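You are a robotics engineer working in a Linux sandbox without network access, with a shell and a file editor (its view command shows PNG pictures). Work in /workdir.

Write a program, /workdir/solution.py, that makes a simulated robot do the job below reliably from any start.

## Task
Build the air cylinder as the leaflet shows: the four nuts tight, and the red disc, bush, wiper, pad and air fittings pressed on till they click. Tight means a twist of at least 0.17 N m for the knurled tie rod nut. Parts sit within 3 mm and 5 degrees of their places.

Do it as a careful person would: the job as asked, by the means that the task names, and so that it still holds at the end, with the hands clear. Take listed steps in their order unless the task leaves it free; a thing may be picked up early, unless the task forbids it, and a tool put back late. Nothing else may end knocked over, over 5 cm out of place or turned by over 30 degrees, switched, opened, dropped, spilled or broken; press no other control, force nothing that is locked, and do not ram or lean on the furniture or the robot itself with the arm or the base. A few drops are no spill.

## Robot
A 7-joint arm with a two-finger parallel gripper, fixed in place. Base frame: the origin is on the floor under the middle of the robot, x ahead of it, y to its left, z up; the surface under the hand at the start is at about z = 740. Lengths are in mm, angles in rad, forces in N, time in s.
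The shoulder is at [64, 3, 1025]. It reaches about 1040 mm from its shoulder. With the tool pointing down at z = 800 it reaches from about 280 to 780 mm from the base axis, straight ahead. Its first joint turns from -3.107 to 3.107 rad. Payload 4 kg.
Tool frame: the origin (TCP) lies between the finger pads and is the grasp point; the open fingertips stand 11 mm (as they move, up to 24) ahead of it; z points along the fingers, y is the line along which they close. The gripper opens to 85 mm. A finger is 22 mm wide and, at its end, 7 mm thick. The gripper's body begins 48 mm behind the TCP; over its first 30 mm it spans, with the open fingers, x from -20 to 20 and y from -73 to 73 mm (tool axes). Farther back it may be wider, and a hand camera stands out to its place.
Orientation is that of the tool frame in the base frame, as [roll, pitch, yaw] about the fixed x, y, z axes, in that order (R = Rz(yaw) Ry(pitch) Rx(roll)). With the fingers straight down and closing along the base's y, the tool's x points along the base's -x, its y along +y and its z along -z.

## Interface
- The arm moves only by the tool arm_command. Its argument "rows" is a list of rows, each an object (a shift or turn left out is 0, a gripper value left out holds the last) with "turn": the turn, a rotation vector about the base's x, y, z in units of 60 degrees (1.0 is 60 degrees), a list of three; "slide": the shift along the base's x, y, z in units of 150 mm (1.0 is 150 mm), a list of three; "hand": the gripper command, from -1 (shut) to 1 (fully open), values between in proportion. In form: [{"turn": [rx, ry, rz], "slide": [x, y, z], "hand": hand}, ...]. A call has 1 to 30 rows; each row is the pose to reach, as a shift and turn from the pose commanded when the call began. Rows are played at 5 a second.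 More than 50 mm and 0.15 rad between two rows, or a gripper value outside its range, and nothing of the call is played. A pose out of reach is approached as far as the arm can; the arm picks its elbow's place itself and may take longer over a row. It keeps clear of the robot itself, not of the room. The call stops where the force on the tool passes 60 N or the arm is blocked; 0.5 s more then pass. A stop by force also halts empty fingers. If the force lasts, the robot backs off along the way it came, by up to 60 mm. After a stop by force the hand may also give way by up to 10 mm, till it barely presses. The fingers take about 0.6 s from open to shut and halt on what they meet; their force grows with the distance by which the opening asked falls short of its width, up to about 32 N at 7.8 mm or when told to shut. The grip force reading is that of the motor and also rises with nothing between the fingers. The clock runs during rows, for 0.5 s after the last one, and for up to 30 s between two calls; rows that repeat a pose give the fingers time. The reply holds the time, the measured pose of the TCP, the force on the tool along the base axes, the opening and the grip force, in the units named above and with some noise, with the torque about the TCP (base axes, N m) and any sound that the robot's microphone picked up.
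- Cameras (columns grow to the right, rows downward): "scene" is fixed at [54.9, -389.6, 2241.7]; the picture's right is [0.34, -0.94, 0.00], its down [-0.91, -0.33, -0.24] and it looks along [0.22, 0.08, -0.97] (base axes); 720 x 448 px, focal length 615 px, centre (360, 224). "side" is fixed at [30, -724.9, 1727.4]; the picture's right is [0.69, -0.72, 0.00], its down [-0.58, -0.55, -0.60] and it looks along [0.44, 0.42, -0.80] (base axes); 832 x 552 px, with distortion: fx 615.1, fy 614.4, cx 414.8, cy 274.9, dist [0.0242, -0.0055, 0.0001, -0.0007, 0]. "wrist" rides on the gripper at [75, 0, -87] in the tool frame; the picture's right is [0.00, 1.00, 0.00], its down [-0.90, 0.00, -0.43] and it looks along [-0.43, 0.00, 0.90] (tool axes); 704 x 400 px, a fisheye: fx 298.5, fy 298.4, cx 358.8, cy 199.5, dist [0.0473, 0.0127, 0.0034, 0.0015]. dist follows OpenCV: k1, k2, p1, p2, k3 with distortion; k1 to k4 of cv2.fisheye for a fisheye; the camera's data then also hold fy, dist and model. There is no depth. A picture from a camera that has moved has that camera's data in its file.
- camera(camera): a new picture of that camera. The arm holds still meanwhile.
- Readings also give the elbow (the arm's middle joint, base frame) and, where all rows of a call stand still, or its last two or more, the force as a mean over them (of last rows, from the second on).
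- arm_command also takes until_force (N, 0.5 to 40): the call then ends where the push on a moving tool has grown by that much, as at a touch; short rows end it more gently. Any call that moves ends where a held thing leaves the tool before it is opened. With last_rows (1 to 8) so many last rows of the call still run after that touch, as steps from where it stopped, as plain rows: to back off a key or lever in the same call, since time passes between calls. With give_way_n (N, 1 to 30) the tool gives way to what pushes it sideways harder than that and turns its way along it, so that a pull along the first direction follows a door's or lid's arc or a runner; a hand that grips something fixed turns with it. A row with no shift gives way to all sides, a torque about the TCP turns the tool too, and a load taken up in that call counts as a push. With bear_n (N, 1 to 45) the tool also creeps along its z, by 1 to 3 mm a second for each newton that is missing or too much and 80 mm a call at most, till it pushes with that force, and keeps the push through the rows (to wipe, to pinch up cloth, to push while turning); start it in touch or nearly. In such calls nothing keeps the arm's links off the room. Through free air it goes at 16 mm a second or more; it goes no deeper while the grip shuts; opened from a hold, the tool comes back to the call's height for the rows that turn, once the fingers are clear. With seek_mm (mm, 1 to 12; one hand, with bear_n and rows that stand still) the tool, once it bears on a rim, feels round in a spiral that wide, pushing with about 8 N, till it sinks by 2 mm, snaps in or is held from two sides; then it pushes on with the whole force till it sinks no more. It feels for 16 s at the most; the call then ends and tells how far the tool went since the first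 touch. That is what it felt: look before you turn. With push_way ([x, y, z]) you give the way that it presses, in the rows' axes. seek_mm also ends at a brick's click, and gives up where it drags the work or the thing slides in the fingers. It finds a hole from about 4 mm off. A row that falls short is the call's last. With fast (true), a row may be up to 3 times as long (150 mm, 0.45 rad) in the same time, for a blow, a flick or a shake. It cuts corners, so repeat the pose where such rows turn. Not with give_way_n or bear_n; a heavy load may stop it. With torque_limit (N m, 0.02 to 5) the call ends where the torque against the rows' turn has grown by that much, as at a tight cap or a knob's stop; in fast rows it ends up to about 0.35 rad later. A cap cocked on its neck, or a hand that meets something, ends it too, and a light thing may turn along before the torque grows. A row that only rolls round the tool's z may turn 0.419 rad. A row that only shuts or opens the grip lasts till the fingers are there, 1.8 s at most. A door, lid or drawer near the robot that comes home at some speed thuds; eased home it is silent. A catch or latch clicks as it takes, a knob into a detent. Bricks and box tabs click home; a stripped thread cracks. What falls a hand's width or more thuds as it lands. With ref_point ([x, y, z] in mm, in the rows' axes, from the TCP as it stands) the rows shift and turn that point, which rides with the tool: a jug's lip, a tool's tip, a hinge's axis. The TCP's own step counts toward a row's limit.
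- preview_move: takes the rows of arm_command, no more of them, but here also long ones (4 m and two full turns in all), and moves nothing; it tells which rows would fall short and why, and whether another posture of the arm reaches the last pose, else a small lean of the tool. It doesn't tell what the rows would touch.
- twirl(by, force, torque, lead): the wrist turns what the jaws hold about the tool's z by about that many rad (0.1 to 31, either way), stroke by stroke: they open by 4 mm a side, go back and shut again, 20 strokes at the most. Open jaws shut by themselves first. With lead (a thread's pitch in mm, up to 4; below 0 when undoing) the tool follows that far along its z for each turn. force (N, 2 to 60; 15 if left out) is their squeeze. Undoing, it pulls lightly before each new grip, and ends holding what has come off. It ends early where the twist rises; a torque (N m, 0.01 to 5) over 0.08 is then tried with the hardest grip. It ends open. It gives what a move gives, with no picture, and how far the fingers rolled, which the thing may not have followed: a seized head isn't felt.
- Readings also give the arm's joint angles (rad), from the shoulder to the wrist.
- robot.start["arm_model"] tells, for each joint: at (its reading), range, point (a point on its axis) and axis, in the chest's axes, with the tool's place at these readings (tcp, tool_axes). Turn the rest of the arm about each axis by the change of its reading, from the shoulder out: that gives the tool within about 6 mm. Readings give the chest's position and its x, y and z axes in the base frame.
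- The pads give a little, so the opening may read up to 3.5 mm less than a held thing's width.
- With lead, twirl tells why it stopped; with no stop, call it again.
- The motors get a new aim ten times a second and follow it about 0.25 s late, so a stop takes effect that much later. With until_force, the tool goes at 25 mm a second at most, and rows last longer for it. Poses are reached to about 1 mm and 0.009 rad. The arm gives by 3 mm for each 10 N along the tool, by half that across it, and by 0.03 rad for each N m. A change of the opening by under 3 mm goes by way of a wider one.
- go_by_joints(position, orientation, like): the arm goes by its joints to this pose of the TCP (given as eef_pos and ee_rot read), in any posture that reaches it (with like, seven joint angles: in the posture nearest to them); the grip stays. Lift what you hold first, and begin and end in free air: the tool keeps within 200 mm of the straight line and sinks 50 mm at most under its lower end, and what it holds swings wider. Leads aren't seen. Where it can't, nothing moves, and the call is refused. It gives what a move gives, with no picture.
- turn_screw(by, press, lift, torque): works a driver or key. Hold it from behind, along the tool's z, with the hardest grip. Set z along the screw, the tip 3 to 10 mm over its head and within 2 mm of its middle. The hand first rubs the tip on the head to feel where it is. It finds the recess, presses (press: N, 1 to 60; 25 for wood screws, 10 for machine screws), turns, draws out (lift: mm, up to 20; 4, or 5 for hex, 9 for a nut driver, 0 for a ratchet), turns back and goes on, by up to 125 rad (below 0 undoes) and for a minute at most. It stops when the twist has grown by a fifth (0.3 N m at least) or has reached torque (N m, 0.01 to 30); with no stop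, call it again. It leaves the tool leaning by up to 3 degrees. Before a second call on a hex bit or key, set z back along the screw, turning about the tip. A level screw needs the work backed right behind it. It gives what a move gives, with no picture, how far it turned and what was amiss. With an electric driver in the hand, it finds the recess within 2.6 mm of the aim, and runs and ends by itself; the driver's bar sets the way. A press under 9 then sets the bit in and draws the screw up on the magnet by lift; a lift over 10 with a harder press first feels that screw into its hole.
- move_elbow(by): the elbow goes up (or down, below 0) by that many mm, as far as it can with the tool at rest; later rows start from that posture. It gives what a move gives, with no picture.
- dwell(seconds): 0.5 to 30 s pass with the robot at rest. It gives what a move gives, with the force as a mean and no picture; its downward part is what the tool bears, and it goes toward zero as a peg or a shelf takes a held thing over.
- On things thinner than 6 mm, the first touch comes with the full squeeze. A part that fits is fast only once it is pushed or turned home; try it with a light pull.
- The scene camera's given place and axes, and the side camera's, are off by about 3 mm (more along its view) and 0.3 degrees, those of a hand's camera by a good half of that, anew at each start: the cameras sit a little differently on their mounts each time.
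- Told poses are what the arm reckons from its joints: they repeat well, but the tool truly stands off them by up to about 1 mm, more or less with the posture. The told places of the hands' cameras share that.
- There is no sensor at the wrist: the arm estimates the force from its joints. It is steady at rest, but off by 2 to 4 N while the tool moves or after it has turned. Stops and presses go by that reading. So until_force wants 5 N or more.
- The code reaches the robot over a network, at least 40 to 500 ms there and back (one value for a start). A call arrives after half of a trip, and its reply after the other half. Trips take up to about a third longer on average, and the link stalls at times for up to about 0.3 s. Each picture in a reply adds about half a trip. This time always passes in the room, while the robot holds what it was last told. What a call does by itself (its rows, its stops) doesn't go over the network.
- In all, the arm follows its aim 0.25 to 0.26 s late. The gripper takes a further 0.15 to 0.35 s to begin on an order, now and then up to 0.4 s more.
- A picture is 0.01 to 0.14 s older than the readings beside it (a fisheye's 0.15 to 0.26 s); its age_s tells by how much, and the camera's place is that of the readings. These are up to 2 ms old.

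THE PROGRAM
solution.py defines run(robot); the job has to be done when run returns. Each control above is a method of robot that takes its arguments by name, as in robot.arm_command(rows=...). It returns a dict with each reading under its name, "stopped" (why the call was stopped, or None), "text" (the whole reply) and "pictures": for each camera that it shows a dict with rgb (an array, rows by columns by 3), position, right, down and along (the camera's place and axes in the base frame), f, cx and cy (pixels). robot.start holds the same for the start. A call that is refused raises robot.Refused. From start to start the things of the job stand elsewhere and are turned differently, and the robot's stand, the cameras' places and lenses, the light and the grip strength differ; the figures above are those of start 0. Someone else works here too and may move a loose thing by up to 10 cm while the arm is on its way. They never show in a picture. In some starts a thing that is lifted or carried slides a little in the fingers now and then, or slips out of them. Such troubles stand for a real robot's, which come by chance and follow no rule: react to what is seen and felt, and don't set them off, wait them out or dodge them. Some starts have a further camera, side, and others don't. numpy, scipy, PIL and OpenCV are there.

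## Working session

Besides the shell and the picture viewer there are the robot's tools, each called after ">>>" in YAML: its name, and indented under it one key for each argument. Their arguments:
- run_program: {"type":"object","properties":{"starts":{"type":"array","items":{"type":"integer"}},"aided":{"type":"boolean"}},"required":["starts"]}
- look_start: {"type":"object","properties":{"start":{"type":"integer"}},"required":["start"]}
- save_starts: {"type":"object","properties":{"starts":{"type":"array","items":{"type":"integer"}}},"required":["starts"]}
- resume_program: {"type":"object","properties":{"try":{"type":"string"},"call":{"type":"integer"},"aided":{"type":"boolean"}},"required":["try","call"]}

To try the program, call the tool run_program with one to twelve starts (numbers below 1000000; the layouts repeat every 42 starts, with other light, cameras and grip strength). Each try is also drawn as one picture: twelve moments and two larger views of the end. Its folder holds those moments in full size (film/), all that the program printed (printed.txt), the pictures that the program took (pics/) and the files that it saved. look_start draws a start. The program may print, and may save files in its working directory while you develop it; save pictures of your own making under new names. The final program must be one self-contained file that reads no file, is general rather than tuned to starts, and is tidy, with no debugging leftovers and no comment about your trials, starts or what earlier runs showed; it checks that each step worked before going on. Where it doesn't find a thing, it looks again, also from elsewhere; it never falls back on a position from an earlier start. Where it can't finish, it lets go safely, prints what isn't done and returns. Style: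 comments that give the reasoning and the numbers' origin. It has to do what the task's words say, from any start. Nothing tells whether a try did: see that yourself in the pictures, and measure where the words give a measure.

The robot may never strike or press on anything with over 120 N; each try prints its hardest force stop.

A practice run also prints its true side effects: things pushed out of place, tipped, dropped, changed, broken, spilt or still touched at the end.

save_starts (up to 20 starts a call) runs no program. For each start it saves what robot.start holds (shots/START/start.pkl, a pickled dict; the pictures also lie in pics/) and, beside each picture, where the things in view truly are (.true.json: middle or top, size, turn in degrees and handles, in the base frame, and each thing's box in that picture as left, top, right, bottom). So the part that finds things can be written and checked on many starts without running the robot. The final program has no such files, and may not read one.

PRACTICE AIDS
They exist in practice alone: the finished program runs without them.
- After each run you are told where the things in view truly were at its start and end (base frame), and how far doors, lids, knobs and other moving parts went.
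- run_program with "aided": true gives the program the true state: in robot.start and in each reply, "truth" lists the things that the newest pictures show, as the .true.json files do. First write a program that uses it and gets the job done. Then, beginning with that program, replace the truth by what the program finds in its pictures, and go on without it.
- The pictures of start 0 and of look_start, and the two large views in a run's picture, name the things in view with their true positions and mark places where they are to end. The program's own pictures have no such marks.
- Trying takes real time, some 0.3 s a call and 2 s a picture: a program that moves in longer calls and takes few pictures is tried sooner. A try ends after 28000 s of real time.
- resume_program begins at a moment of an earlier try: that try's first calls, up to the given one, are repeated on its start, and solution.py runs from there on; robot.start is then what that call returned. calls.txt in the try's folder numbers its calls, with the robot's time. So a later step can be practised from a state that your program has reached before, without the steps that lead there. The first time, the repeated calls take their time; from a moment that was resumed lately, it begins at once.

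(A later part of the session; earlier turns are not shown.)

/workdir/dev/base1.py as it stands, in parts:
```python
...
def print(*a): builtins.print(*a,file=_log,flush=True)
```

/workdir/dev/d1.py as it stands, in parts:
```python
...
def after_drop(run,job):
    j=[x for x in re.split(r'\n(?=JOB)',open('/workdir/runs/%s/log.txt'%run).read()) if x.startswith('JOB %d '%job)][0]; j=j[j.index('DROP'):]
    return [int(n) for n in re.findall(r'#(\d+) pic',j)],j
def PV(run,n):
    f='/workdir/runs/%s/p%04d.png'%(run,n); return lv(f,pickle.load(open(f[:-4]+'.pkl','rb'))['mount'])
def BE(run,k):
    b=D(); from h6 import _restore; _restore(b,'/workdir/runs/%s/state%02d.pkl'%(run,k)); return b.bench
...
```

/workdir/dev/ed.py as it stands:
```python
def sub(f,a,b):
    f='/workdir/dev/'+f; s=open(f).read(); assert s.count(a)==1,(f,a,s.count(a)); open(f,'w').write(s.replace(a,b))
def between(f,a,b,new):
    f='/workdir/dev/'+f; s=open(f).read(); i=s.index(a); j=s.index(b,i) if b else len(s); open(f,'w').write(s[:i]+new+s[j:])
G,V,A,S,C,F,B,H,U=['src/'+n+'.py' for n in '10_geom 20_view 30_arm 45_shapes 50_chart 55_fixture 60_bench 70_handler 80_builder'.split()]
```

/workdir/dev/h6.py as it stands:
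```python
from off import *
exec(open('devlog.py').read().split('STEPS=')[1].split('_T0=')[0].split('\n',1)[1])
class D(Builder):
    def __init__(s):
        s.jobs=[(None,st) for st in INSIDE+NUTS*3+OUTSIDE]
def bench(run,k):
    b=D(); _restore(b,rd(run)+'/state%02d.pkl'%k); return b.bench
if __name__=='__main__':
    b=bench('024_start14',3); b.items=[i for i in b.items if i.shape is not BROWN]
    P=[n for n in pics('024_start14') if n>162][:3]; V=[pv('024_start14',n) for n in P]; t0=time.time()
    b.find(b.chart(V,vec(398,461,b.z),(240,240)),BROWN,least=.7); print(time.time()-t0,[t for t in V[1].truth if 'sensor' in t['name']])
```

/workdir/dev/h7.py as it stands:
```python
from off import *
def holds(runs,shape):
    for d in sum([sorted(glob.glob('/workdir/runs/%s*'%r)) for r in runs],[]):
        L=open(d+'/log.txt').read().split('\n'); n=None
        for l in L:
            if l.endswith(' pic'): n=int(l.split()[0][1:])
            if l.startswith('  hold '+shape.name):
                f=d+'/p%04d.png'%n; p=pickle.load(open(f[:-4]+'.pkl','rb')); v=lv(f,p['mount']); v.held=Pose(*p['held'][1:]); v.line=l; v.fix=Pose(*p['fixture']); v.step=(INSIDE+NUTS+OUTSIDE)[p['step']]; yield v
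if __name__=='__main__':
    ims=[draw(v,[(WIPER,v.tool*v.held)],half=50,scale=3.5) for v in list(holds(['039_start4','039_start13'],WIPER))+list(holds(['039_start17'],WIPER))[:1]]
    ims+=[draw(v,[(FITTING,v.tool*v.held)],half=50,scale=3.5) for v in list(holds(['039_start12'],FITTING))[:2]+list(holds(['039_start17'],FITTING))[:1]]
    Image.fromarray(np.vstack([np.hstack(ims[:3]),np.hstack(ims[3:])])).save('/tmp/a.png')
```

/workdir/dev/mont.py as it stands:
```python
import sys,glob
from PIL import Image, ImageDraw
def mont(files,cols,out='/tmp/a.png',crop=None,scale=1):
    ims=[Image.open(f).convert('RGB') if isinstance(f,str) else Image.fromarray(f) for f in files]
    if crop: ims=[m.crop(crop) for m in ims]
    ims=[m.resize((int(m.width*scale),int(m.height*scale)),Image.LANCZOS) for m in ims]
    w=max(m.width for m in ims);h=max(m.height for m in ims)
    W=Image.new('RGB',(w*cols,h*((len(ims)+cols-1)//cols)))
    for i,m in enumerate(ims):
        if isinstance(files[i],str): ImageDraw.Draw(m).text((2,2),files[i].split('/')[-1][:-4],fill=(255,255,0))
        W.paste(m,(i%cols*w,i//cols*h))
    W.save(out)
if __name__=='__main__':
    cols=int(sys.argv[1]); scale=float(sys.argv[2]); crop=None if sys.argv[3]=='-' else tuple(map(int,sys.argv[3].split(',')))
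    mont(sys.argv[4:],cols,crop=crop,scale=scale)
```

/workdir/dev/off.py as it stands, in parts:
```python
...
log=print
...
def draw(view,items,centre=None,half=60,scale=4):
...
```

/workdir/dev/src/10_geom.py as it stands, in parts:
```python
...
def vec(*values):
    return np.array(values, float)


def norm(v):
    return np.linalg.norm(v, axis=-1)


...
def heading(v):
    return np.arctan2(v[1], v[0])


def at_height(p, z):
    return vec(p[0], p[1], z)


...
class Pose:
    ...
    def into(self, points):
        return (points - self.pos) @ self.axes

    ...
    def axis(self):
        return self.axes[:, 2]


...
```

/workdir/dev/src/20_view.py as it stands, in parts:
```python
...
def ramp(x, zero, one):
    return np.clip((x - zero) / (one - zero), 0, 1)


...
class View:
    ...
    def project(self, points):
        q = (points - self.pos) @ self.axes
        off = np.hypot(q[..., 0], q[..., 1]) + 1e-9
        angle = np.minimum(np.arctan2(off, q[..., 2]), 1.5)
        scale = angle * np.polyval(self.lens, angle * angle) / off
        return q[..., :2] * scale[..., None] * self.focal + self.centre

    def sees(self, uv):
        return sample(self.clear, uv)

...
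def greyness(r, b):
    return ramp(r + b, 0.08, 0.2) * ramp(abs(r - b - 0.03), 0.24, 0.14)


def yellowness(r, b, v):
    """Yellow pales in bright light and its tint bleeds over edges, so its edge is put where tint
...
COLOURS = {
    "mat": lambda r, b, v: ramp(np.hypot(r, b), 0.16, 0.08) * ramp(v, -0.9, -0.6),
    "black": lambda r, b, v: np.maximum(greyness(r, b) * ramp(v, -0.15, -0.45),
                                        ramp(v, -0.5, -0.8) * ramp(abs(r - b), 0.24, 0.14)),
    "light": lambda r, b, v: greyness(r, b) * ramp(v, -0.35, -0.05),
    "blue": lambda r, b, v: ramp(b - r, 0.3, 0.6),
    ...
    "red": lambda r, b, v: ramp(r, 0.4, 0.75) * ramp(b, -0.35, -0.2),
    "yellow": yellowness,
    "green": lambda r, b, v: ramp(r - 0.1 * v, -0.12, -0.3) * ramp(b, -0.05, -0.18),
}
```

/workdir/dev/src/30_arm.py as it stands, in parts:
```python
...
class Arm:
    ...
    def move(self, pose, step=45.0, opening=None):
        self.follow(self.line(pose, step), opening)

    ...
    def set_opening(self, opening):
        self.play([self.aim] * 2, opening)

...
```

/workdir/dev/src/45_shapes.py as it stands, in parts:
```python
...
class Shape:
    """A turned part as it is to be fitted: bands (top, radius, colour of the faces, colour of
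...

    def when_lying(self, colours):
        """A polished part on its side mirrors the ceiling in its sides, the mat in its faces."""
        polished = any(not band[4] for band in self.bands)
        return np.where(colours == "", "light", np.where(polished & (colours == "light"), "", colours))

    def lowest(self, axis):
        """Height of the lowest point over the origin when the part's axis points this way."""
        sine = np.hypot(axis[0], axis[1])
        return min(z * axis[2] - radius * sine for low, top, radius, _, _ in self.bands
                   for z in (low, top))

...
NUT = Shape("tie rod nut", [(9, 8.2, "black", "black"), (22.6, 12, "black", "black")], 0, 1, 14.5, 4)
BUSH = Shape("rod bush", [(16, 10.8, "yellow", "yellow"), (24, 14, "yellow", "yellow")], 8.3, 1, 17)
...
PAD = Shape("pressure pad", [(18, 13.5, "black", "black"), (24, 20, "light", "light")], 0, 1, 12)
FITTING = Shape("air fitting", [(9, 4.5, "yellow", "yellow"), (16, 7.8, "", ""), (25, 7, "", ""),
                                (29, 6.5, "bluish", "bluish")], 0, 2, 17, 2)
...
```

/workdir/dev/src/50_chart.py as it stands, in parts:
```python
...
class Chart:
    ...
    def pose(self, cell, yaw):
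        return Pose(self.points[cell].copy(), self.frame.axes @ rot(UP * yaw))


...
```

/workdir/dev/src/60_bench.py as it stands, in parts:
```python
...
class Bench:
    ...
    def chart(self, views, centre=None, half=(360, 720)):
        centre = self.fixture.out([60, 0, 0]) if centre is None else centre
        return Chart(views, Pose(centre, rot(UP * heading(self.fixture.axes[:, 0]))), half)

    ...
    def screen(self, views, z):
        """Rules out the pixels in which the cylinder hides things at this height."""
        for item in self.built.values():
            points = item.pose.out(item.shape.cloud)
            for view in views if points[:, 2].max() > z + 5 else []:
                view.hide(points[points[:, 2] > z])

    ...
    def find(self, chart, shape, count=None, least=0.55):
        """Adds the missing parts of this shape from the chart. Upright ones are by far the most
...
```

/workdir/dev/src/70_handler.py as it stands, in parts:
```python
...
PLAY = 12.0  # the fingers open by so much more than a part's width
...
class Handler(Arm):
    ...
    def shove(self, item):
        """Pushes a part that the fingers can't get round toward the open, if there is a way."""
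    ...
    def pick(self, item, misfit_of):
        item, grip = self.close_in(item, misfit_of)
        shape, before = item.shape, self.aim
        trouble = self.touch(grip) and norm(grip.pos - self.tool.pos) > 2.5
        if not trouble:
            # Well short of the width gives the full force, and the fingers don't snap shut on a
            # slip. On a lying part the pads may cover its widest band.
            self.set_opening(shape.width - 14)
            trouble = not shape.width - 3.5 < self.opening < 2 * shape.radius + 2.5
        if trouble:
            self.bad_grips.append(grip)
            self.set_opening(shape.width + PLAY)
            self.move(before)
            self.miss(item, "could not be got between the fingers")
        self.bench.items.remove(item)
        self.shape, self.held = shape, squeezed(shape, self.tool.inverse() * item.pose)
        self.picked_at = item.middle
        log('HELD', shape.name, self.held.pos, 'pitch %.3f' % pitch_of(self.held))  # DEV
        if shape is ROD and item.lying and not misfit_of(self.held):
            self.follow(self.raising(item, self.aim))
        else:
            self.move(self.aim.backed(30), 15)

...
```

```bash
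cd /workdir/dev && cat off.py | head -60; cat > d2.py <<'E'
from d1 import *
def crop(v,c,mm=40,mask=None):
    h=int(mm*300/norm(v.pos-c)); u=v.project(vec(*c)).astype(int)
    im=v.rgb if mask is None else np.dstack([v.colours[mask]]*3)
    im=cv2.copyMakeBorder(im,200,200,200,200,0)[u[1]+200-h:u[1]+200+h,u[0]+200-h:u[0]+200+h]
    return cv2.resize(im,(240,240),interpolation=cv2.INTER_CUBIC)
def near_views(run,job,c,n=3,first=60):
    N,j=after_drop(run,job); V=[(k,PV(run,k)) for k in N[:first]]; V=[(k,v) for k,v in V if v.sees(v.project(vec(*c)))]
    return sorted(V,key=lambda kv:norm(kv[1].pos-c))[:n]
if __name__=='__main__':
    rows=[]
    for run,job,c,col in (('041_start27',9,(511,275,752),'black'),('041_start27',20,(442,245,753),'yellow')):
        V=near_views(run,job,c,4,12); print([k for k,_ in V])
        rows+=[np.hstack([crop(v,c) for _,v in V]),np.hstack([crop(v,c,mask=col) for _,v in V])]
    Image.fromarray(np.vstack(rows)).save('/tmp/b.png')
E
python d2.py
```

```text
import glob,pickle,json,sys,os,time
sys.path.insert(0,"/workdir/dev")
from PIL import Image
for _f in sorted(glob.glob('/workdir/dev/src/*.py')): exec(compile(open(_f).read(),_f,'exec'))
np.set_printoptions(precision=2,suppress=True,linewidth=200)
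from mont import mont
log=print
def lv(f,mount=np.zeros(12)):
    p=pickle.load(open(f[:-4]+'.pkl','rb')); p['rgb']=np.array(Image.open(f[:-4]+'.png').convert('RGB')); v=View(p,Pose(*p['pose'][:2]),p['pose'][2],mount); v.truth=p.get('truth'); v.file=f; return v
NAMES={'barrel seal':SEAL,'piston rod':ROD,'piston seal':BLUE,'sensor ring':BROWN,'cushion ring':YELLOW,'cylinder barrel':BARREL,'cylinder head':HEAD,'retaining disc':RED,'knurled tie rod nut':NUT,'rod bush':BUSH,'rod wiper ring':WIPER,'pressure pad':PAD,'air fitting':FITTING}
def draw(view,items,centre=None,half=60,scale=4):
    c=np.round(view.project(items[0][1].out(UP*items[0][0].height/2) if centre is None else centre)).astype(int)
    M=np.array([[scale,0,scale*(half-c[0])],[0,scale,scale*(half-c[1])]],float)
    im=cv2.warpAffine(view.rgb.astype(np.uint8),M,(int(2*half*scale),)*2,flags=cv2.INTER_CUBIC)
    for s,p in items:
        for q in view.project(p.out(s.outline(p.into(view.pos))[0])):
            cv2.circle(im,tuple(int(round(k)) for k in M@[*q,1]),1,(255,0,255),-1)
    return im

SURVEYS=[0,2,3,4,5,7,10,11,13,14,23,31]
def survey(d):
    if isinstance(d,int): d='019_start%d'%d
    V=[lv(f) for f in sorted(glob.glob('/workdir/runs/%s/p0*.png'%d))[:13]]
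    m=np.r_[np.zeros(6),np.mean([v.offset for v in V],0)]
    T={}
    for v in V:
        v.remount(m)
        for t in v.truth or []: T[(t['name'],tuple(t['centre']))]=t
    return V,list(T.values())
def rd(run): return sorted(glob.glob('/workdir/runs/%s*'%run))[0]
def pv(run,n):
    f=rd(run)+'/p%04d.png'%n; p=pickle.load(open(f[:-4]+'.pkl','rb')); v=lv(f,p['mount'])
    v.fix=p['fixture'] and Pose(*p['fixture']); v.step=None if p['step'] is None else (INSIDE+NUTS+OUTSIDE)[p['step']]; v.held=p['held'] and Pose(*p['held'][1:]); return v
def pics(run): return [int(f[-8:-4]) for f in sorted(glob.glob(rd(run)+'/p[0-9]*.png'))]
[377, 379, 369, 367]
[1639, 1643, 1647, 1645]
```

View /tmp/b.png

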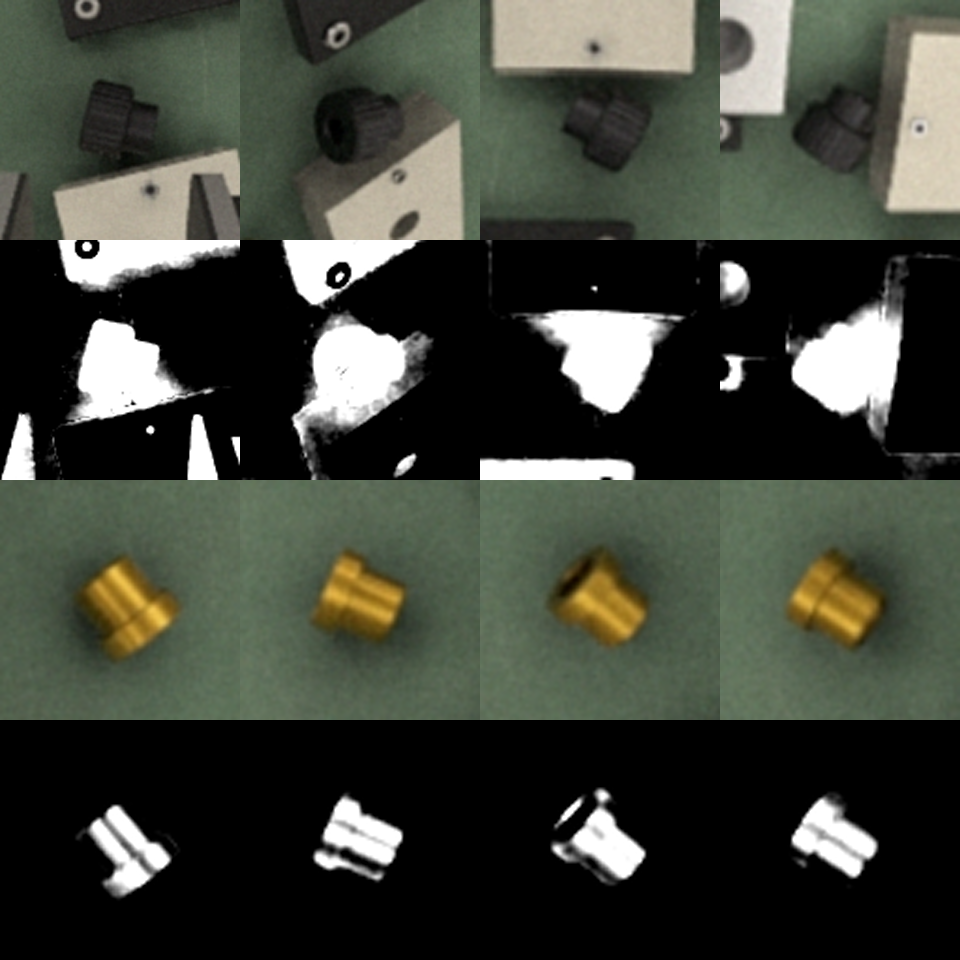

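```bash
cd /workdir/dev && cat > d3.py <<'E'
from d2 import *
COLOURS['k1']=lambda r,b,v: greyness(r, b) * ramp(v, -0.15, -0.45)
def k2(r,b,v):
    base=COLOURS['black'](r,b,v); return base*ramp(v-cv2.erode(cv2.GaussianBlur(v,(0,0),1),np.ones((7,7))),0.45,0.25)
COLOURS['k2']=k2
COLOURS['brass']=lambda r,b,v: ramp(r-b,0.25,0.6)*ramp(b,-0.05,-0.2)
rows=[]
for run,job,c,cols in (('041_start27',9,(511,275,752),['k1','k2']),('041_start27',20,(442,245,753),['brass'])):
    V=near_views(run,job,c,4,12)
    rows+=[np.hstack([crop(v,c,mask=col) for _,v in V]) for col in cols]
Image.fromarray(np.vstack(rows)).save('/tmp/b.png')
E
python d3.py
```

```text
(no output)
```

View /tmp/b.png

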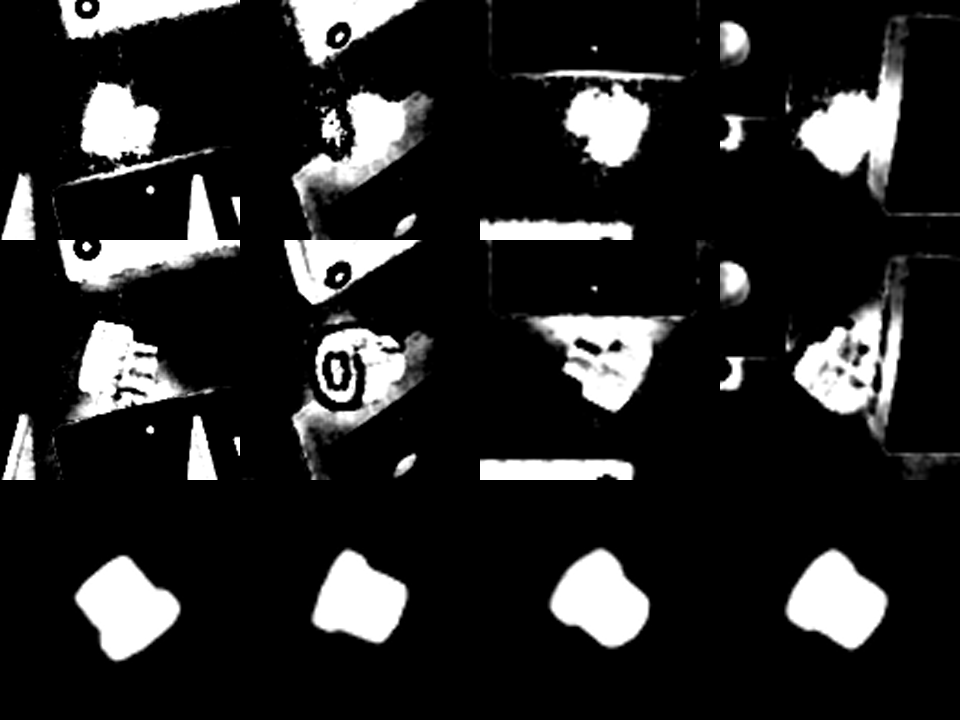

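```bash
cd /workdir/dev && cat h8.py h9.py; cat > d3.py <<'E'
from d2 import *
COLOURS['k1']=lambda r,b,v: ramp(abs(r-b-.02), 0.24, 0.14)*ramp(v, -0.15, -0.45)*ramp(r+b+0.25*np.maximum(0,-v-0.8),0.07,0.19)
COLOURS['vv']=lambda r,b,v: ramp(v,-0.9,-1.2)
COLOURS['brass']=lambda r,b,v: ramp(r-b,0.45,0.8)*ramp(b,-0.05,-0.2)
rows=[]
for run,job,c,cols in (('041_start27',9,(511,275,752),['k1','vv']),('041_start27',20,(442,245,753),['brass'])):
    V=near_views(run,job,c,4,12)
    rows+=[np.hstack([crop(v,c,mask=col) for _,v in V]) for col in cols]
Image.fromarray(np.vstack(rows)).resize((720,540)).save('/tmp/b.png')
E
python d3.py
```

```text
from h7 import *
import off
class HH(Handler):
    def __init__(s,v,shape): s.v=v; s.tool=v.tool; s.shape=shape; s.held=v.held
    def look(s): return s.v
    def put_down(s): pass
def test(shape,runs=('038','039'),verbose=False):
    out=[]; L=[]
    off.log=lambda *a:L.append(' '.join(a))
    for v in holds(runs,shape):
        try: HH(v,shape).check_hold()
        except Setback: pass
        out.append([float(x) for x in re.findall(r's=([-\d.]+)',L[-1])])
        if verbose or np.argmax(out[-1]): print('   ',v.file[14:],L[-1])
    h=np.array(out); print('%-16s n=%d mean %.2f min %.2f leads %.2f %.2f'%(shape.name,len(h),h[:,0].mean(),h[:,0].min(),(h[:,1]-h[:,0]).max(),(h[:,2]-h[:,0]).max()))
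def quick(shape,V): 
    s=[likeness(shape,refine(shape,v.tool*v.held,[v],(1,.3,.3),.004,(2.5,1.5),v.tool.axes),[v],cluttered=True)[0] for v in V]; return '%.2f/%.2f'%(np.mean(s),min(s))
import re
if __name__=='__main__':
    for sh,col,o,b,h in ((WIPER,'green',28,16.4,8),(BLUE,'blue',49,28.2,8),(RED,'red',49,16.4,8),(YELLOW,'yellow',34,16.4,6),(BROWN,'brown',46,28.2,6)):
        V=list(holds(('038','039'),sh))[::2]
        print(sh.name,[(c,quick(ring('x',col,o,b,h,c),V)) for c in (.5,1,1.5,2)])
    test(FITTING)
from off import *
import re
def rechecks(runs,shape):
    for d in sum([sorted(glob.glob('/workdir/runs/%s*'%r)) for r in runs],[]):
        for l in open(d+'/log.txt').read().split('\n'):
            if l.endswith(' pic'): n=int(l.split()[0][1:])
            m=re.match(r'  recheck %s (\d) \[(.*?)\] .* tilt 0.0 s'%shape.name,l)
            if m:
                f=d+'/p%04d.png'%n; p=pickle.load(open(f[:-4]+'.pkl','rb')); v=lv(f,p['mount']); v.pose=Pose(vec(*map(float,m[2].split()))-UP*shape.height/2); v.k=int(m[1]); yield v
def rc(shape,runs=('038','039')):
    s=[(round(float(likeness(shape,refine(shape,v.pose,[v],(3,3,.05),5e-4),[v])[0]),2),v.file[14:-4]) for v in rechecks(runs,shape)]
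    print(shape.name,len(s),'mean %.2f'%np.mean([a for a,_ in s]),sorted(s)[:5])
```

View /tmp/b.png

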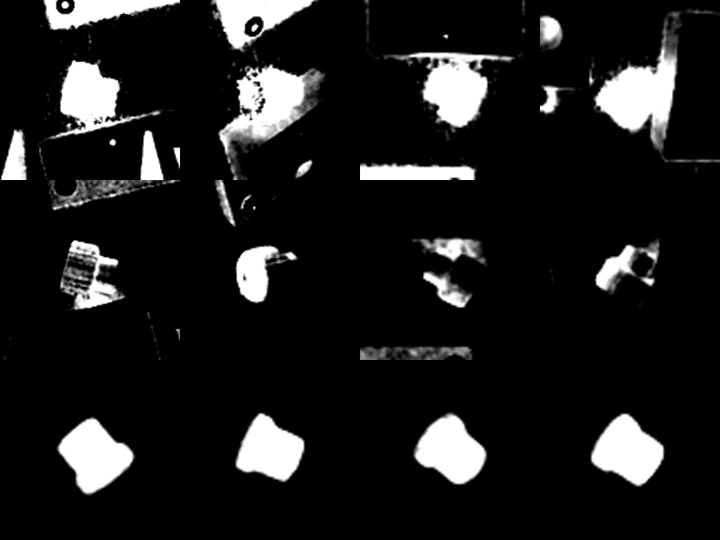

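```bash
cd /workdir/dev && python - <<'E'
from ed import *
sub(V,'''    "light": lambda''','''    "coal": lambda r, b, v: np.maximum(greyness(r, b) * ramp(v, -0.15, -0.45),
                                       ramp(v, -1.15, -1.4)),
    "light": lambda''')
sub(V,'''    "yellow": yellowness,
''','''    "yellow": yellowness,
    "brass": lambda r, b, v: np.maximum(yellowness(r, b, v),
                                        ramp(r - b, 0.45, 0.8) * ramp(b, -0.05, -0.2)),
''')
between(S,'''    def when_lying(self''','''    def lowest''','''    def when_lying(self, colours):
        """On its side, steel mirrors the ceiling in its flanks and the mat in its faces, brass has
        dark stripes, and a black part must be told from the deep shadow under it."""
        changes = {"": "light", "yellow": "brass", "black": "coal"}
        if not all(band[4] for band in self.bands):
            changes["light"] = ""
        return np.select([colours == old for old in changes], list(changes.values()), colours)

''')
E
cat > d4.py <<'E'
# lying parts: find from the three search views / first close view, old against new colours
from d1 import *
import off
off.log=lambda *a:None
old=lambda self,colours: np.where(colours == "", "light", np.where(any(not band[4] for band in self.bands) & (colours == "light"), "", colours))
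new=Shape.when_lying
def cases(shape,runs=('038','039','040','041')):
    for d in sum([sorted(glob.glob('/workdir/runs/%s*'%r)) for r in runs],[]):
        done=set()
        for l in open(d+'/log.txt').read().split('\n'):
            if l.endswith(' pic'): n=int(l.split()[0][1:])
            if l.startswith('JOB'): job=int(l.split()[1])
            if 'TRUTH' in l: t=l
            if l.startswith('  recheck %s 1'%shape.name):
                c=eval(re.search(r'\[.*?\]',t)[0]); tilt=float(t.split('tilt ')[1].split()[0])
                if 60<tilt<120 and tuple(c) not in done: done.add(tuple(c)); yield d[14:],job,n,vec(*c)
def trial(shape,run,job,ns,c):
    out=[]
    for f in (old,new):
        Shape.when_lying=f; b=BE(run,job); b.items=[i for i in b.items if i.shape is not shape]; V=[PV(run,n) for n in ns]; b.screen(V,b.z)
        F=b.find(b.chart(V,at_height(c,b.z),(60,60)),shape,1,0.3)
        out.append('%.2f e%4.1f t%3d h%4d'%(F[0].score,norm((F[0].middle-c)[:2]),np.degrees(np.arccos(F[0].pose.axis[2])),np.degrees(heading(F[0].pose.axis))) if F else '-')
    print(run[:3],run[9:],ns[0],' | '.join(out))
if __name__=='__main__':
    trial(BUSH,'041_start27',20,[1643,1645,1647],vec(442,245,753))
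    trial(NUT,'041_start27',9,[367,369,371],vec(511,275,752))
    for sh in (NUT,BUSH,PAD,FITTING):
        print(sh.name)
        for run,job,n,c in cases(sh): trial(sh,run,job,[n],c)
E
python d4.py
```

```text
Traceback (most recent call last):
  File "/workdir/dev/d4.py", line 25, in <module>
    trial(BUSH,'041_start27',20,[1643,1645,1647],vec(442,245,753))
    ~~~~~^^^^^^^^^^^^^^^^^^^^^^^^^^^^^^^^^^^^^^^^^^^^^^^^^^^^^^^^^
  File "/workdir/dev/d4.py", line 20, in trial
    Shape.when_lying=f; b=BE(run,job); b.items=[i for i in b.items if i.shape is not shape]; V=[PV(run,n) for n in ns]; b.screen(V,b.z)
                          ~~^^^^^^^^^
  File "/workdir/dev/d1.py", line 9, in BE
    b=D(); from h6 import _restore; _restore(b,'/workdir/runs/%s/state%02d.pkl'%(run,k)); return b.bench
                                    ~~~~~~~~^^^^^^^^^^^^^^^^^^^^^^^^^^^^^^^^^^^^^^^^^^^^
  File "<string>", line 13, in _restore
  File "/workdir/dev/src/80_builder.py", line 315, in loose
    return max(0, sum(step.shape in CLICKING for step in self.bench.built) - self.snaps + self.pops)
                                                                             ^^^^^^^^^^
AttributeError: 'D' object has no attribute 'snaps'
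```

```bash
cd /workdir/dev && sed -i 's/        s.jobs=\[/        s.snaps=s.pops=0; s.jobs=[/' h6.py && python d4.py
```

```text
041 27 1643 0.27 e 4.4 t 78 h 178 | 0.42 e 1.2 t 79 h 178
041 27 367 0.55 e 0.5 t 90 h-161 | 0.52 e 0.6 t 90 h-161
tie rod nut
038 14 489 0.92 e 0.6 t 89 h -30 | 0.62 e 0.6 t 89 h -29
038 14 529 0.90 e 1.1 t 89 h -29 | 0.65 e 1.1 t 89 h -29
040 11 396 0.86 e 1.2 t 89 h  89 | 0.61 e 1.2 t 89 h  89
041 27 377 0.49 e 1.7 t 18 h -60 | 0.60 e 0.5 t 89 h-162
041 27 580 0.79 e 0.4 t 89 h-144 | 0.56 e 1.5 t  0 h  -9
041 27 700 0.74 e 1.0 t 89 h  -8 | 0.70 e 1.0 t 89 h  -9
041 27 777 0.91 e 1.1 t 89 h -30 | 0.63 e 1.1 t 90 h -30
041 27 790 0.89 e 0.9 t 89 h -30 | 0.58 e 1.1 t  0 h-125
041 27 803 0.89 e 0.6 t 89 h -30 | 0.59 e 0.6 t 90 h -30
041 27 816 0.88 e 0.9 t 90 h -29 | 0.66 e 0.9 t 90 h -30
041 27 856 0.87 e 0.5 t 90 h -29 | 0.60 e 0.5 t 90 h -29
041 27 1626 0.30 e48.0 t 90 h 145 | 0.17 e68.1 t 89 h -55
041 30 268 0.62 e 0.2 t 90 h -11 | 0.43 e 4.5 t 90 h  97
041 30 452 0.83 e 0.4 t 89 h  29 | 0.58 e 0.7 t  0 h -93
041 30 627 0.41 e44.2 t 24 h-116 | 0.41 e44.2 t 24 h-116
041 30 673 0.70 e 1.7 t  0 h-162 | 0.70 e 1.7 t  0 h-162
041 30 689 0.64 e 1.2 t  0 h  68 | 0.64 e 1.2 t  0 h  68
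041 30 702 0.83 e 0.6 t 89 h  29 | 0.50 e 0.6 t 89 h  29
rod bush
041 30 839 0.36 e 0.4 t 78 h  32 | 0.35 e 0.7 t 79 h  33
pressure pad
041 27 2497 0.66 e 1.4 t 69 h 149 | 0.64 e 1.4 t 69 h 149
air fitting
039 17 611 0.60 e 0.6 t 90 h  87 | 0.61 e 0.6 t 90 h  87
041 27 3265 - | -
041 30 1092 0.13 e 9.5 t 90 h 101 | 0.19 e13.9 t  0 h -29
```

```bash
cd /workdir/dev && python - <<'E'
from ed import *
sub(V,'''    "coal": lambda r, b, v: np.maximum(greyness(r, b) * ramp(v, -0.15, -0.45),
                                       ramp(v, -1.15, -1.4)),
''','')
between(S,'''    def when_lying(self''','''    def lowest''','''    def when_lying(self, colours):
        """On its side, brass has dark stripes, and steel mirrors the ceiling in its flanks and
        the mat in its faces."""
        polished = not all(band[4] for band in self.bands)
        changes = {"": "light", "light": ""} if polished else {"yellow": "brass"}
        return np.select([colours == old for old in changes], list(changes.values()), colours)

''')
E
cat > d5.py <<'E'
from d4 import *
ims=[]
for run,job,ns,c in (('041_start27',20,[1643,1645,1647],vec(442,245,753)),next((r,j,[n],c) for r,j,n,c in cases(BUSH))):
    b=BE(run,job); b.items=[i for i in b.items if i.shape is not BUSH]; V=[PV(run,n) for n in ns]
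    F=b.find(b.chart(V,at_height(c,b.z),(60,60)),BUSH,1,0.3)[0]; print(F.score,[t for t in V[0].truth if 'bush' in t['name']])
    for v in V[:2]:
        h=int(25*300/norm(v.pos-c)); ims.append(cv2.resize(draw(v,[(BUSH,F.pose)],c,h,150/h),(300,300)))
        v.rgb=np.dstack([v.colours['brass']]*3); ims[-1]=np.vstack([ims[-1],cv2.resize(draw(v,[(BUSH,F.pose)],c,h,150/h),(300,300))])
Image.fromarray(np.hstack(ims)).save('/tmp/b.png')
E
python d5.py
```

```text
0.5405478712689181 [{'name': 'rod bush', 'centre': [442.0, 245.0, 753.0], 'size': [28.0, 28.0, 24.0], 'yaw': -80.0, 'tilt': 79, 'foot_top_z': [731.0, 775.0]}]
0.5151350233289931 [{'name': 'rod bush', 'centre': [328.0, -426.0, 753.0], 'size': [28.0, 28.0, 24.0], 'yaw': -163.0, 'tilt': 79, 'foot_top_z': [736.0, 770.0]}]
```

View /tmp/b.png

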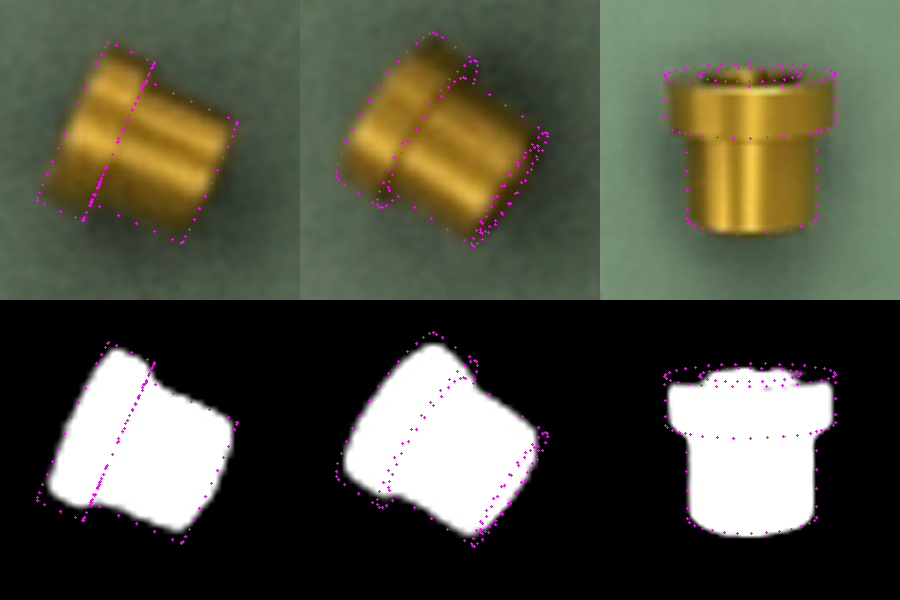

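```bash
cd /workdir/dev && python - <<'E'
from ed import *
sub(S,'else {"yellow": "brass"}','else {"": "brass", "yellow": "brass"}')
E
python d5.py | cut -c1-8; sed -n 1118,1140p ../runs/041_start27/log.txt | cut -c1-200; grep -B6 "could not be got" ../runs/0{38,39,40}_start*/log.txt | grep -v " pic$" | grep "TRUTH\|until\|recheck\|SETBACK" | cut -c9-220
```

```text
0.673149
0.668614
   find rod wiper ring 1.14/0.80@164,624,9,29
   find tie rod nut 1.10/0.75@207,560,11,90 0.94/0.75@207,560,11,70 0.88/0.58@210,560,11,0 0.73/0.58@206,560,11,179
   find air fitting 1.27/0.90@497,213,14,0 1.14/0.74@338,333,14,0
  #699 9  [237.8, 552.6, 829.6] y2.89 l0.01 -0.45 F [-1.7, -1.4, -0.6] o 36.0 0.1 el -45 t 1397.9  
  #700 pic
    TRUTH [208.0, 561.0, 752.0] fix [-66.1 299.6] foot -5.0 tilt 90 yaw -98.0
  recheck tie rod nut 1 [208.58 560.2  751.72] moved [ 0.6 -0.4  0. ] tilt 90.0 s 0.74 False
   find tie rod nut 1.10/0.74@208,560,12,89 0.82/0.49@208,559,11,0 0.28/0.24@191,627,19,0
  #701 6  [295.4, 547.6, 842.1] y2.99 l-0.00 -0.79 F [-1.4, -1.0, -1.8] o 36.0 0.1 el -48 t 1402.7  
  #702 pic
    TRUTH [208.0, 561.0, 752.0] fix [-66.1 299.6] foot -5.0 tilt 90 yaw -98.0
  recheck tie rod nut 2 [208.9  559.84 751.72] moved [ 0.32 -0.36 -0.01] tilt 90.0 s 0.70 False
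  #703 4  [246.0, 552.4, 792.5] y2.95 l0.00 -0.79 F [-2.6, -2.2, -1.0] o 36.0 0.1 el -64 t 1406.3  
  #704 pic
    TRUTH [208.0, 561.0, 752.0] fix [-66.1 299.6] foot -5.0 tilt 90 yaw -98.0
  recheck tie rod nut 3 [208.62 560.04 751.72] moved [-0.28  0.21 -0.  ] tilt 90.0 s 0.71 False
  #705 8 until=6 [224.3, 557.9, 772.1] y2.99 l-0.00 -0.79 F [1.4, 1.1, -0.1] o 36.0 0.0 el -63 t 1411.6 stopped in row 8: the force on the tool changed by as much as was asked; the commanded pose now 
  #706 2  [224.6, 557.9, 772.0] y2.99 l-0.00 -0.79 F [1.2, 1.0, -0.3] o 36.0 0.1 el -63 t 1412.6  
  #707 2  [246.9, 552.4, 791.6] y2.95 l0.01 -0.78 F [0.8, 0.6, -0.1] o 36.0 0.1 el -60 t 1413.5  
SETBACK the tie rod nut could not be got between the fingers
  #708 2  [246.9, 552.4, 791.5] y2.95 l0.01 -0.78 F [1.1, 1.0, -0.2] o 36.0 0.0 el -60 t 1414.5  
  #709 7  [309.4, 468.1, 950.0] y2.71 l-0.00 -0.45 F [0.6, 1.5, 0.4] o 85.2 0.1 el -41 t 1416.6  
  #710 pic
038_start14/log.txt-    TRUTH [478.0, 127.0, 751.0] fix [-182.6 -198.3] foot 0.0 tilt 180 yaw 65.0
038_start14/log.txt-  recheck tie rod nut 2 [475.65 129.54 751.36] moved [-0.19  0.25 -0.  ] tilt 0.0 s 0.77 False
038_start14/log.txt-  #363 5 until=6 [475.7, 129.9, 778.3] y2.36 l0.00 0.00 F [1.0, -1.0, -0.1] o 36.3 0.0 el -49 t 700.4  
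038_start14/log.txt:SETBACK the tie rod nut could not be got between the fingers
039_start17/log.txt-    TRUTH [546.0, 33.0, 746.0] fix [ 35.7 132.8] foot -2.0 tilt 9 yaw -87.0
039_start17/log.txt-  recheck barrel seal 2 [545.16  33.53 746.74] moved [-0.07  0.3   0.  ] tilt 10.3 s 0.78 False
039_start17/log.txt-  #48 4 until=6 [543.1, 31.9, 761.4] y0.85 l-0.04 -0.18 F [0.2, 0.5, 2.4] o 70.4 0.0 el -4 t 142.9  
039_start17/log.txt:SETBACK the barrel seal could not be got between the fingers
039_start9/log.txt-    TRUTH [554.0, 366.0, 754.0] fix [40.4 68.3] foot 10.0 tilt 0 yaw -52.0
039_start9/log.txt-  recheck piston seal 2 [555.42 364.44 754.18] moved [-0.26  0.04  0.  ] tilt 0.0 s 0.55 False
039_start9/log.txt-  #106 5 until=6 [555.6, 364.3, 788.8] y1.83 l-0.00 0.00 F [0.9, -0.8, 0.6] o 61.2 0.1 el 25 t 246.8 stopped in row 3: the force on the tool changed by as much as was asked; the commanded pose 
039_start9/log.txt:SETBACK the piston seal could not be got between the fingers
040_start20/log.txt-    TRUTH [269.0, 655.0, 748.0] fix [ 43.7 373. ] foot -2.0 tilt 14 yaw -45.0
040_start20/log.txt-  recheck sensor ring 2 [267.88 653.77 749.17] moved [ 0.02 -0.24  0.  ] tilt 16.6 s 0.67 False
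040_start20/log.txt-  #100 4 until=6 [264.2, 649.7, 767.9] y-2.88 l-0.14 0.25 F [1.4, -0.6, -1.3] o 58.0 0.0 el 20 t 202.4  
040_start20/log.txt:SETBACK the sensor ring could not be got between the fingers
040_start25/log.txt-    TRUTH [593.0, 36.0, 746.0] fix [ 82.6 135.2] foot -2.0 tilt 9 yaw -93.0
040_start25/log.txt-  recheck barrel seal 2 [593.61  36.23 747.63] moved [-0.    0.07  0.  ] tilt 10.9 s 0.82 False
040_start25/log.txt-  #48 4 until=6 [596.6, 34.9, 762.9] y2.35 l0.05 -0.18 F [0.2, 1.5, 0.8] o 70.0 0.0 el -63 t 101.4  
040_start25/log.txt:SETBACK the barrel seal could not be got between the fingers
```

```bash
cd /workdir/dev && python - <<'E'
from ed import *
sub(H,'''        if trouble:
            self.bad_grips.append(grip)
            self.set_opening(shape.width + PLAY)
            self.move(before)
''','''        if trouble:
            self.set_opening(shape.width + PLAY)
            self.move(before)
            if any(norm(bad.pos - grip.pos) < 30 for bad in self.bad_grips):
                self.shove(item)
            self.bad_grips.append(grip)
''')
E
./lc 041_start29 'JOB 2' 'JOB 3' | sed -n 7,40p | grep -v "find \(cyl\|press\|ret\|sens\|rod\|cush\|nut\|air\|piston rod\)"; cat > d5.py <<'E'
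from d2 import *
rows=[]
for k in ('blue','fit','seal'):
    run,job,sh,c=CASES[k]; V=near_views(run,job,c,5,22); print([k for k,_ in V]); rows+=[np.hstack([crop(v,c,60) for _,v in V])]
    print([t for t in V[0][1].truth if sh.name in t['name']],BE(run,job).fixture.into(vec(*c)))
Image.fromarray(np.vstack(rows)).save('/tmp/b.png')
E
python d5.py
```

```text
HELD piston seal [ 0.11 0. 22.27] pitch 0.002
 #83 12 [466.4, 355.7, 948.7] y0.79 l0.00 -0.00 o 56.8 0.1 t 148.8 ['heard: thud']
DROP piston seal [ 61. 70. 150.]
SETBACK dropped on purpose
 find piston seal 0.70/0.60@485,409,10,17 0.45/0.44@485,407,11,46
 find piston seal 0.87/0.64@485,410,10,17 0.54/0.41@482,408,13,58
 TRUTH [485.0, 411.0, 751.0] fix [73.5 47.9] foot -3.0 tilt 161 yaw 158.0
 recheck piston seal 1 [484.31 409.25 751.12]  tilt 18.3 s 0.20 True
 find piston seal 0.52/0.39@484,409,16,12 0.39/0.16@485,410,10,17
SETBACK the piston seal is not where it was
 find piston seal 0.16/0.15@485,390,25,88 0.14/0.03@500,376,26,0
 find piston seal 0.48/0.58@485,410,10,17 0.42/0.62@485,410,11,18
 find piston seal 0.72/0.58@485,410,10,17 0.66/0.62@485,410,11,19
 TRUTH [485.0, 411.0, 751.0] fix [73.5 47.9] foot -3.0 tilt 161 yaw 158.0
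 recheck piston seal 1 [484.79 409.31 751.12]  tilt 18.3 s 0.19 True
 find piston seal 0.29/0.35@484,408,14,7 0.21/0.17@485,410,10,17
SETBACK the piston seal is not where it was
 find piston seal 0.17/0.06@492,372,14,0 0.16/0.16@485,390,24,87
 find piston seal 0.28/0.58@485,410,10,17 0.24/0.64@485,410,12,20
 find piston seal 0.51/0.58@485,410,10,17 0.47/0.64@485,410,12,20
 find piston seal 0.60/0.67@485,410,10,17 0.53/0.70@485,410,12,18
 TRUTH [485.0, 411.0, 751.0] fix [73.5 47.9] foot -3.0 tilt 161 yaw 158.0
 recheck piston seal 1 [485.59 409.75 750.91]  tilt 17.8 s 0.04 True
 find piston seal -0.21/0.15@486,406,13,13 -0.21/0.05@481,409,11,20
[102, 93, 87, 98, 107]
[{'name': 'piston seal', 'centre': [485.0, 411.0, 751.0], 'size': [49.0, 49.0, 8.0], 'yaw': 158.0, 'tilt': 161, 'foot_top_z': [737.0, 766.0]}] [73.52 47.9  11.07]
[1094, 1092, 1100, 1063, 1061]
[{'name': 'air fitting', 'centre': [510.0, -113.0, 757.0], 'size': [15.0, 17.0, 29.0], 'yaw': 16.0, 'tilt': 90, 'foot_top_z': [746.0, 768.0]}] [  0.03 -63.72  17.35]
[54, 56, 92, 58, 60]
[{'name': 'barrel seal', 'centre': [544.0, -20.0, 769.0], 'size': [58.0, 58.0, 4.0], 'yaw': -62.0, 'tilt': 37, 'foot_top_z': [748.0, 789.0]}] [33.81 29.4  29.2 ]
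```

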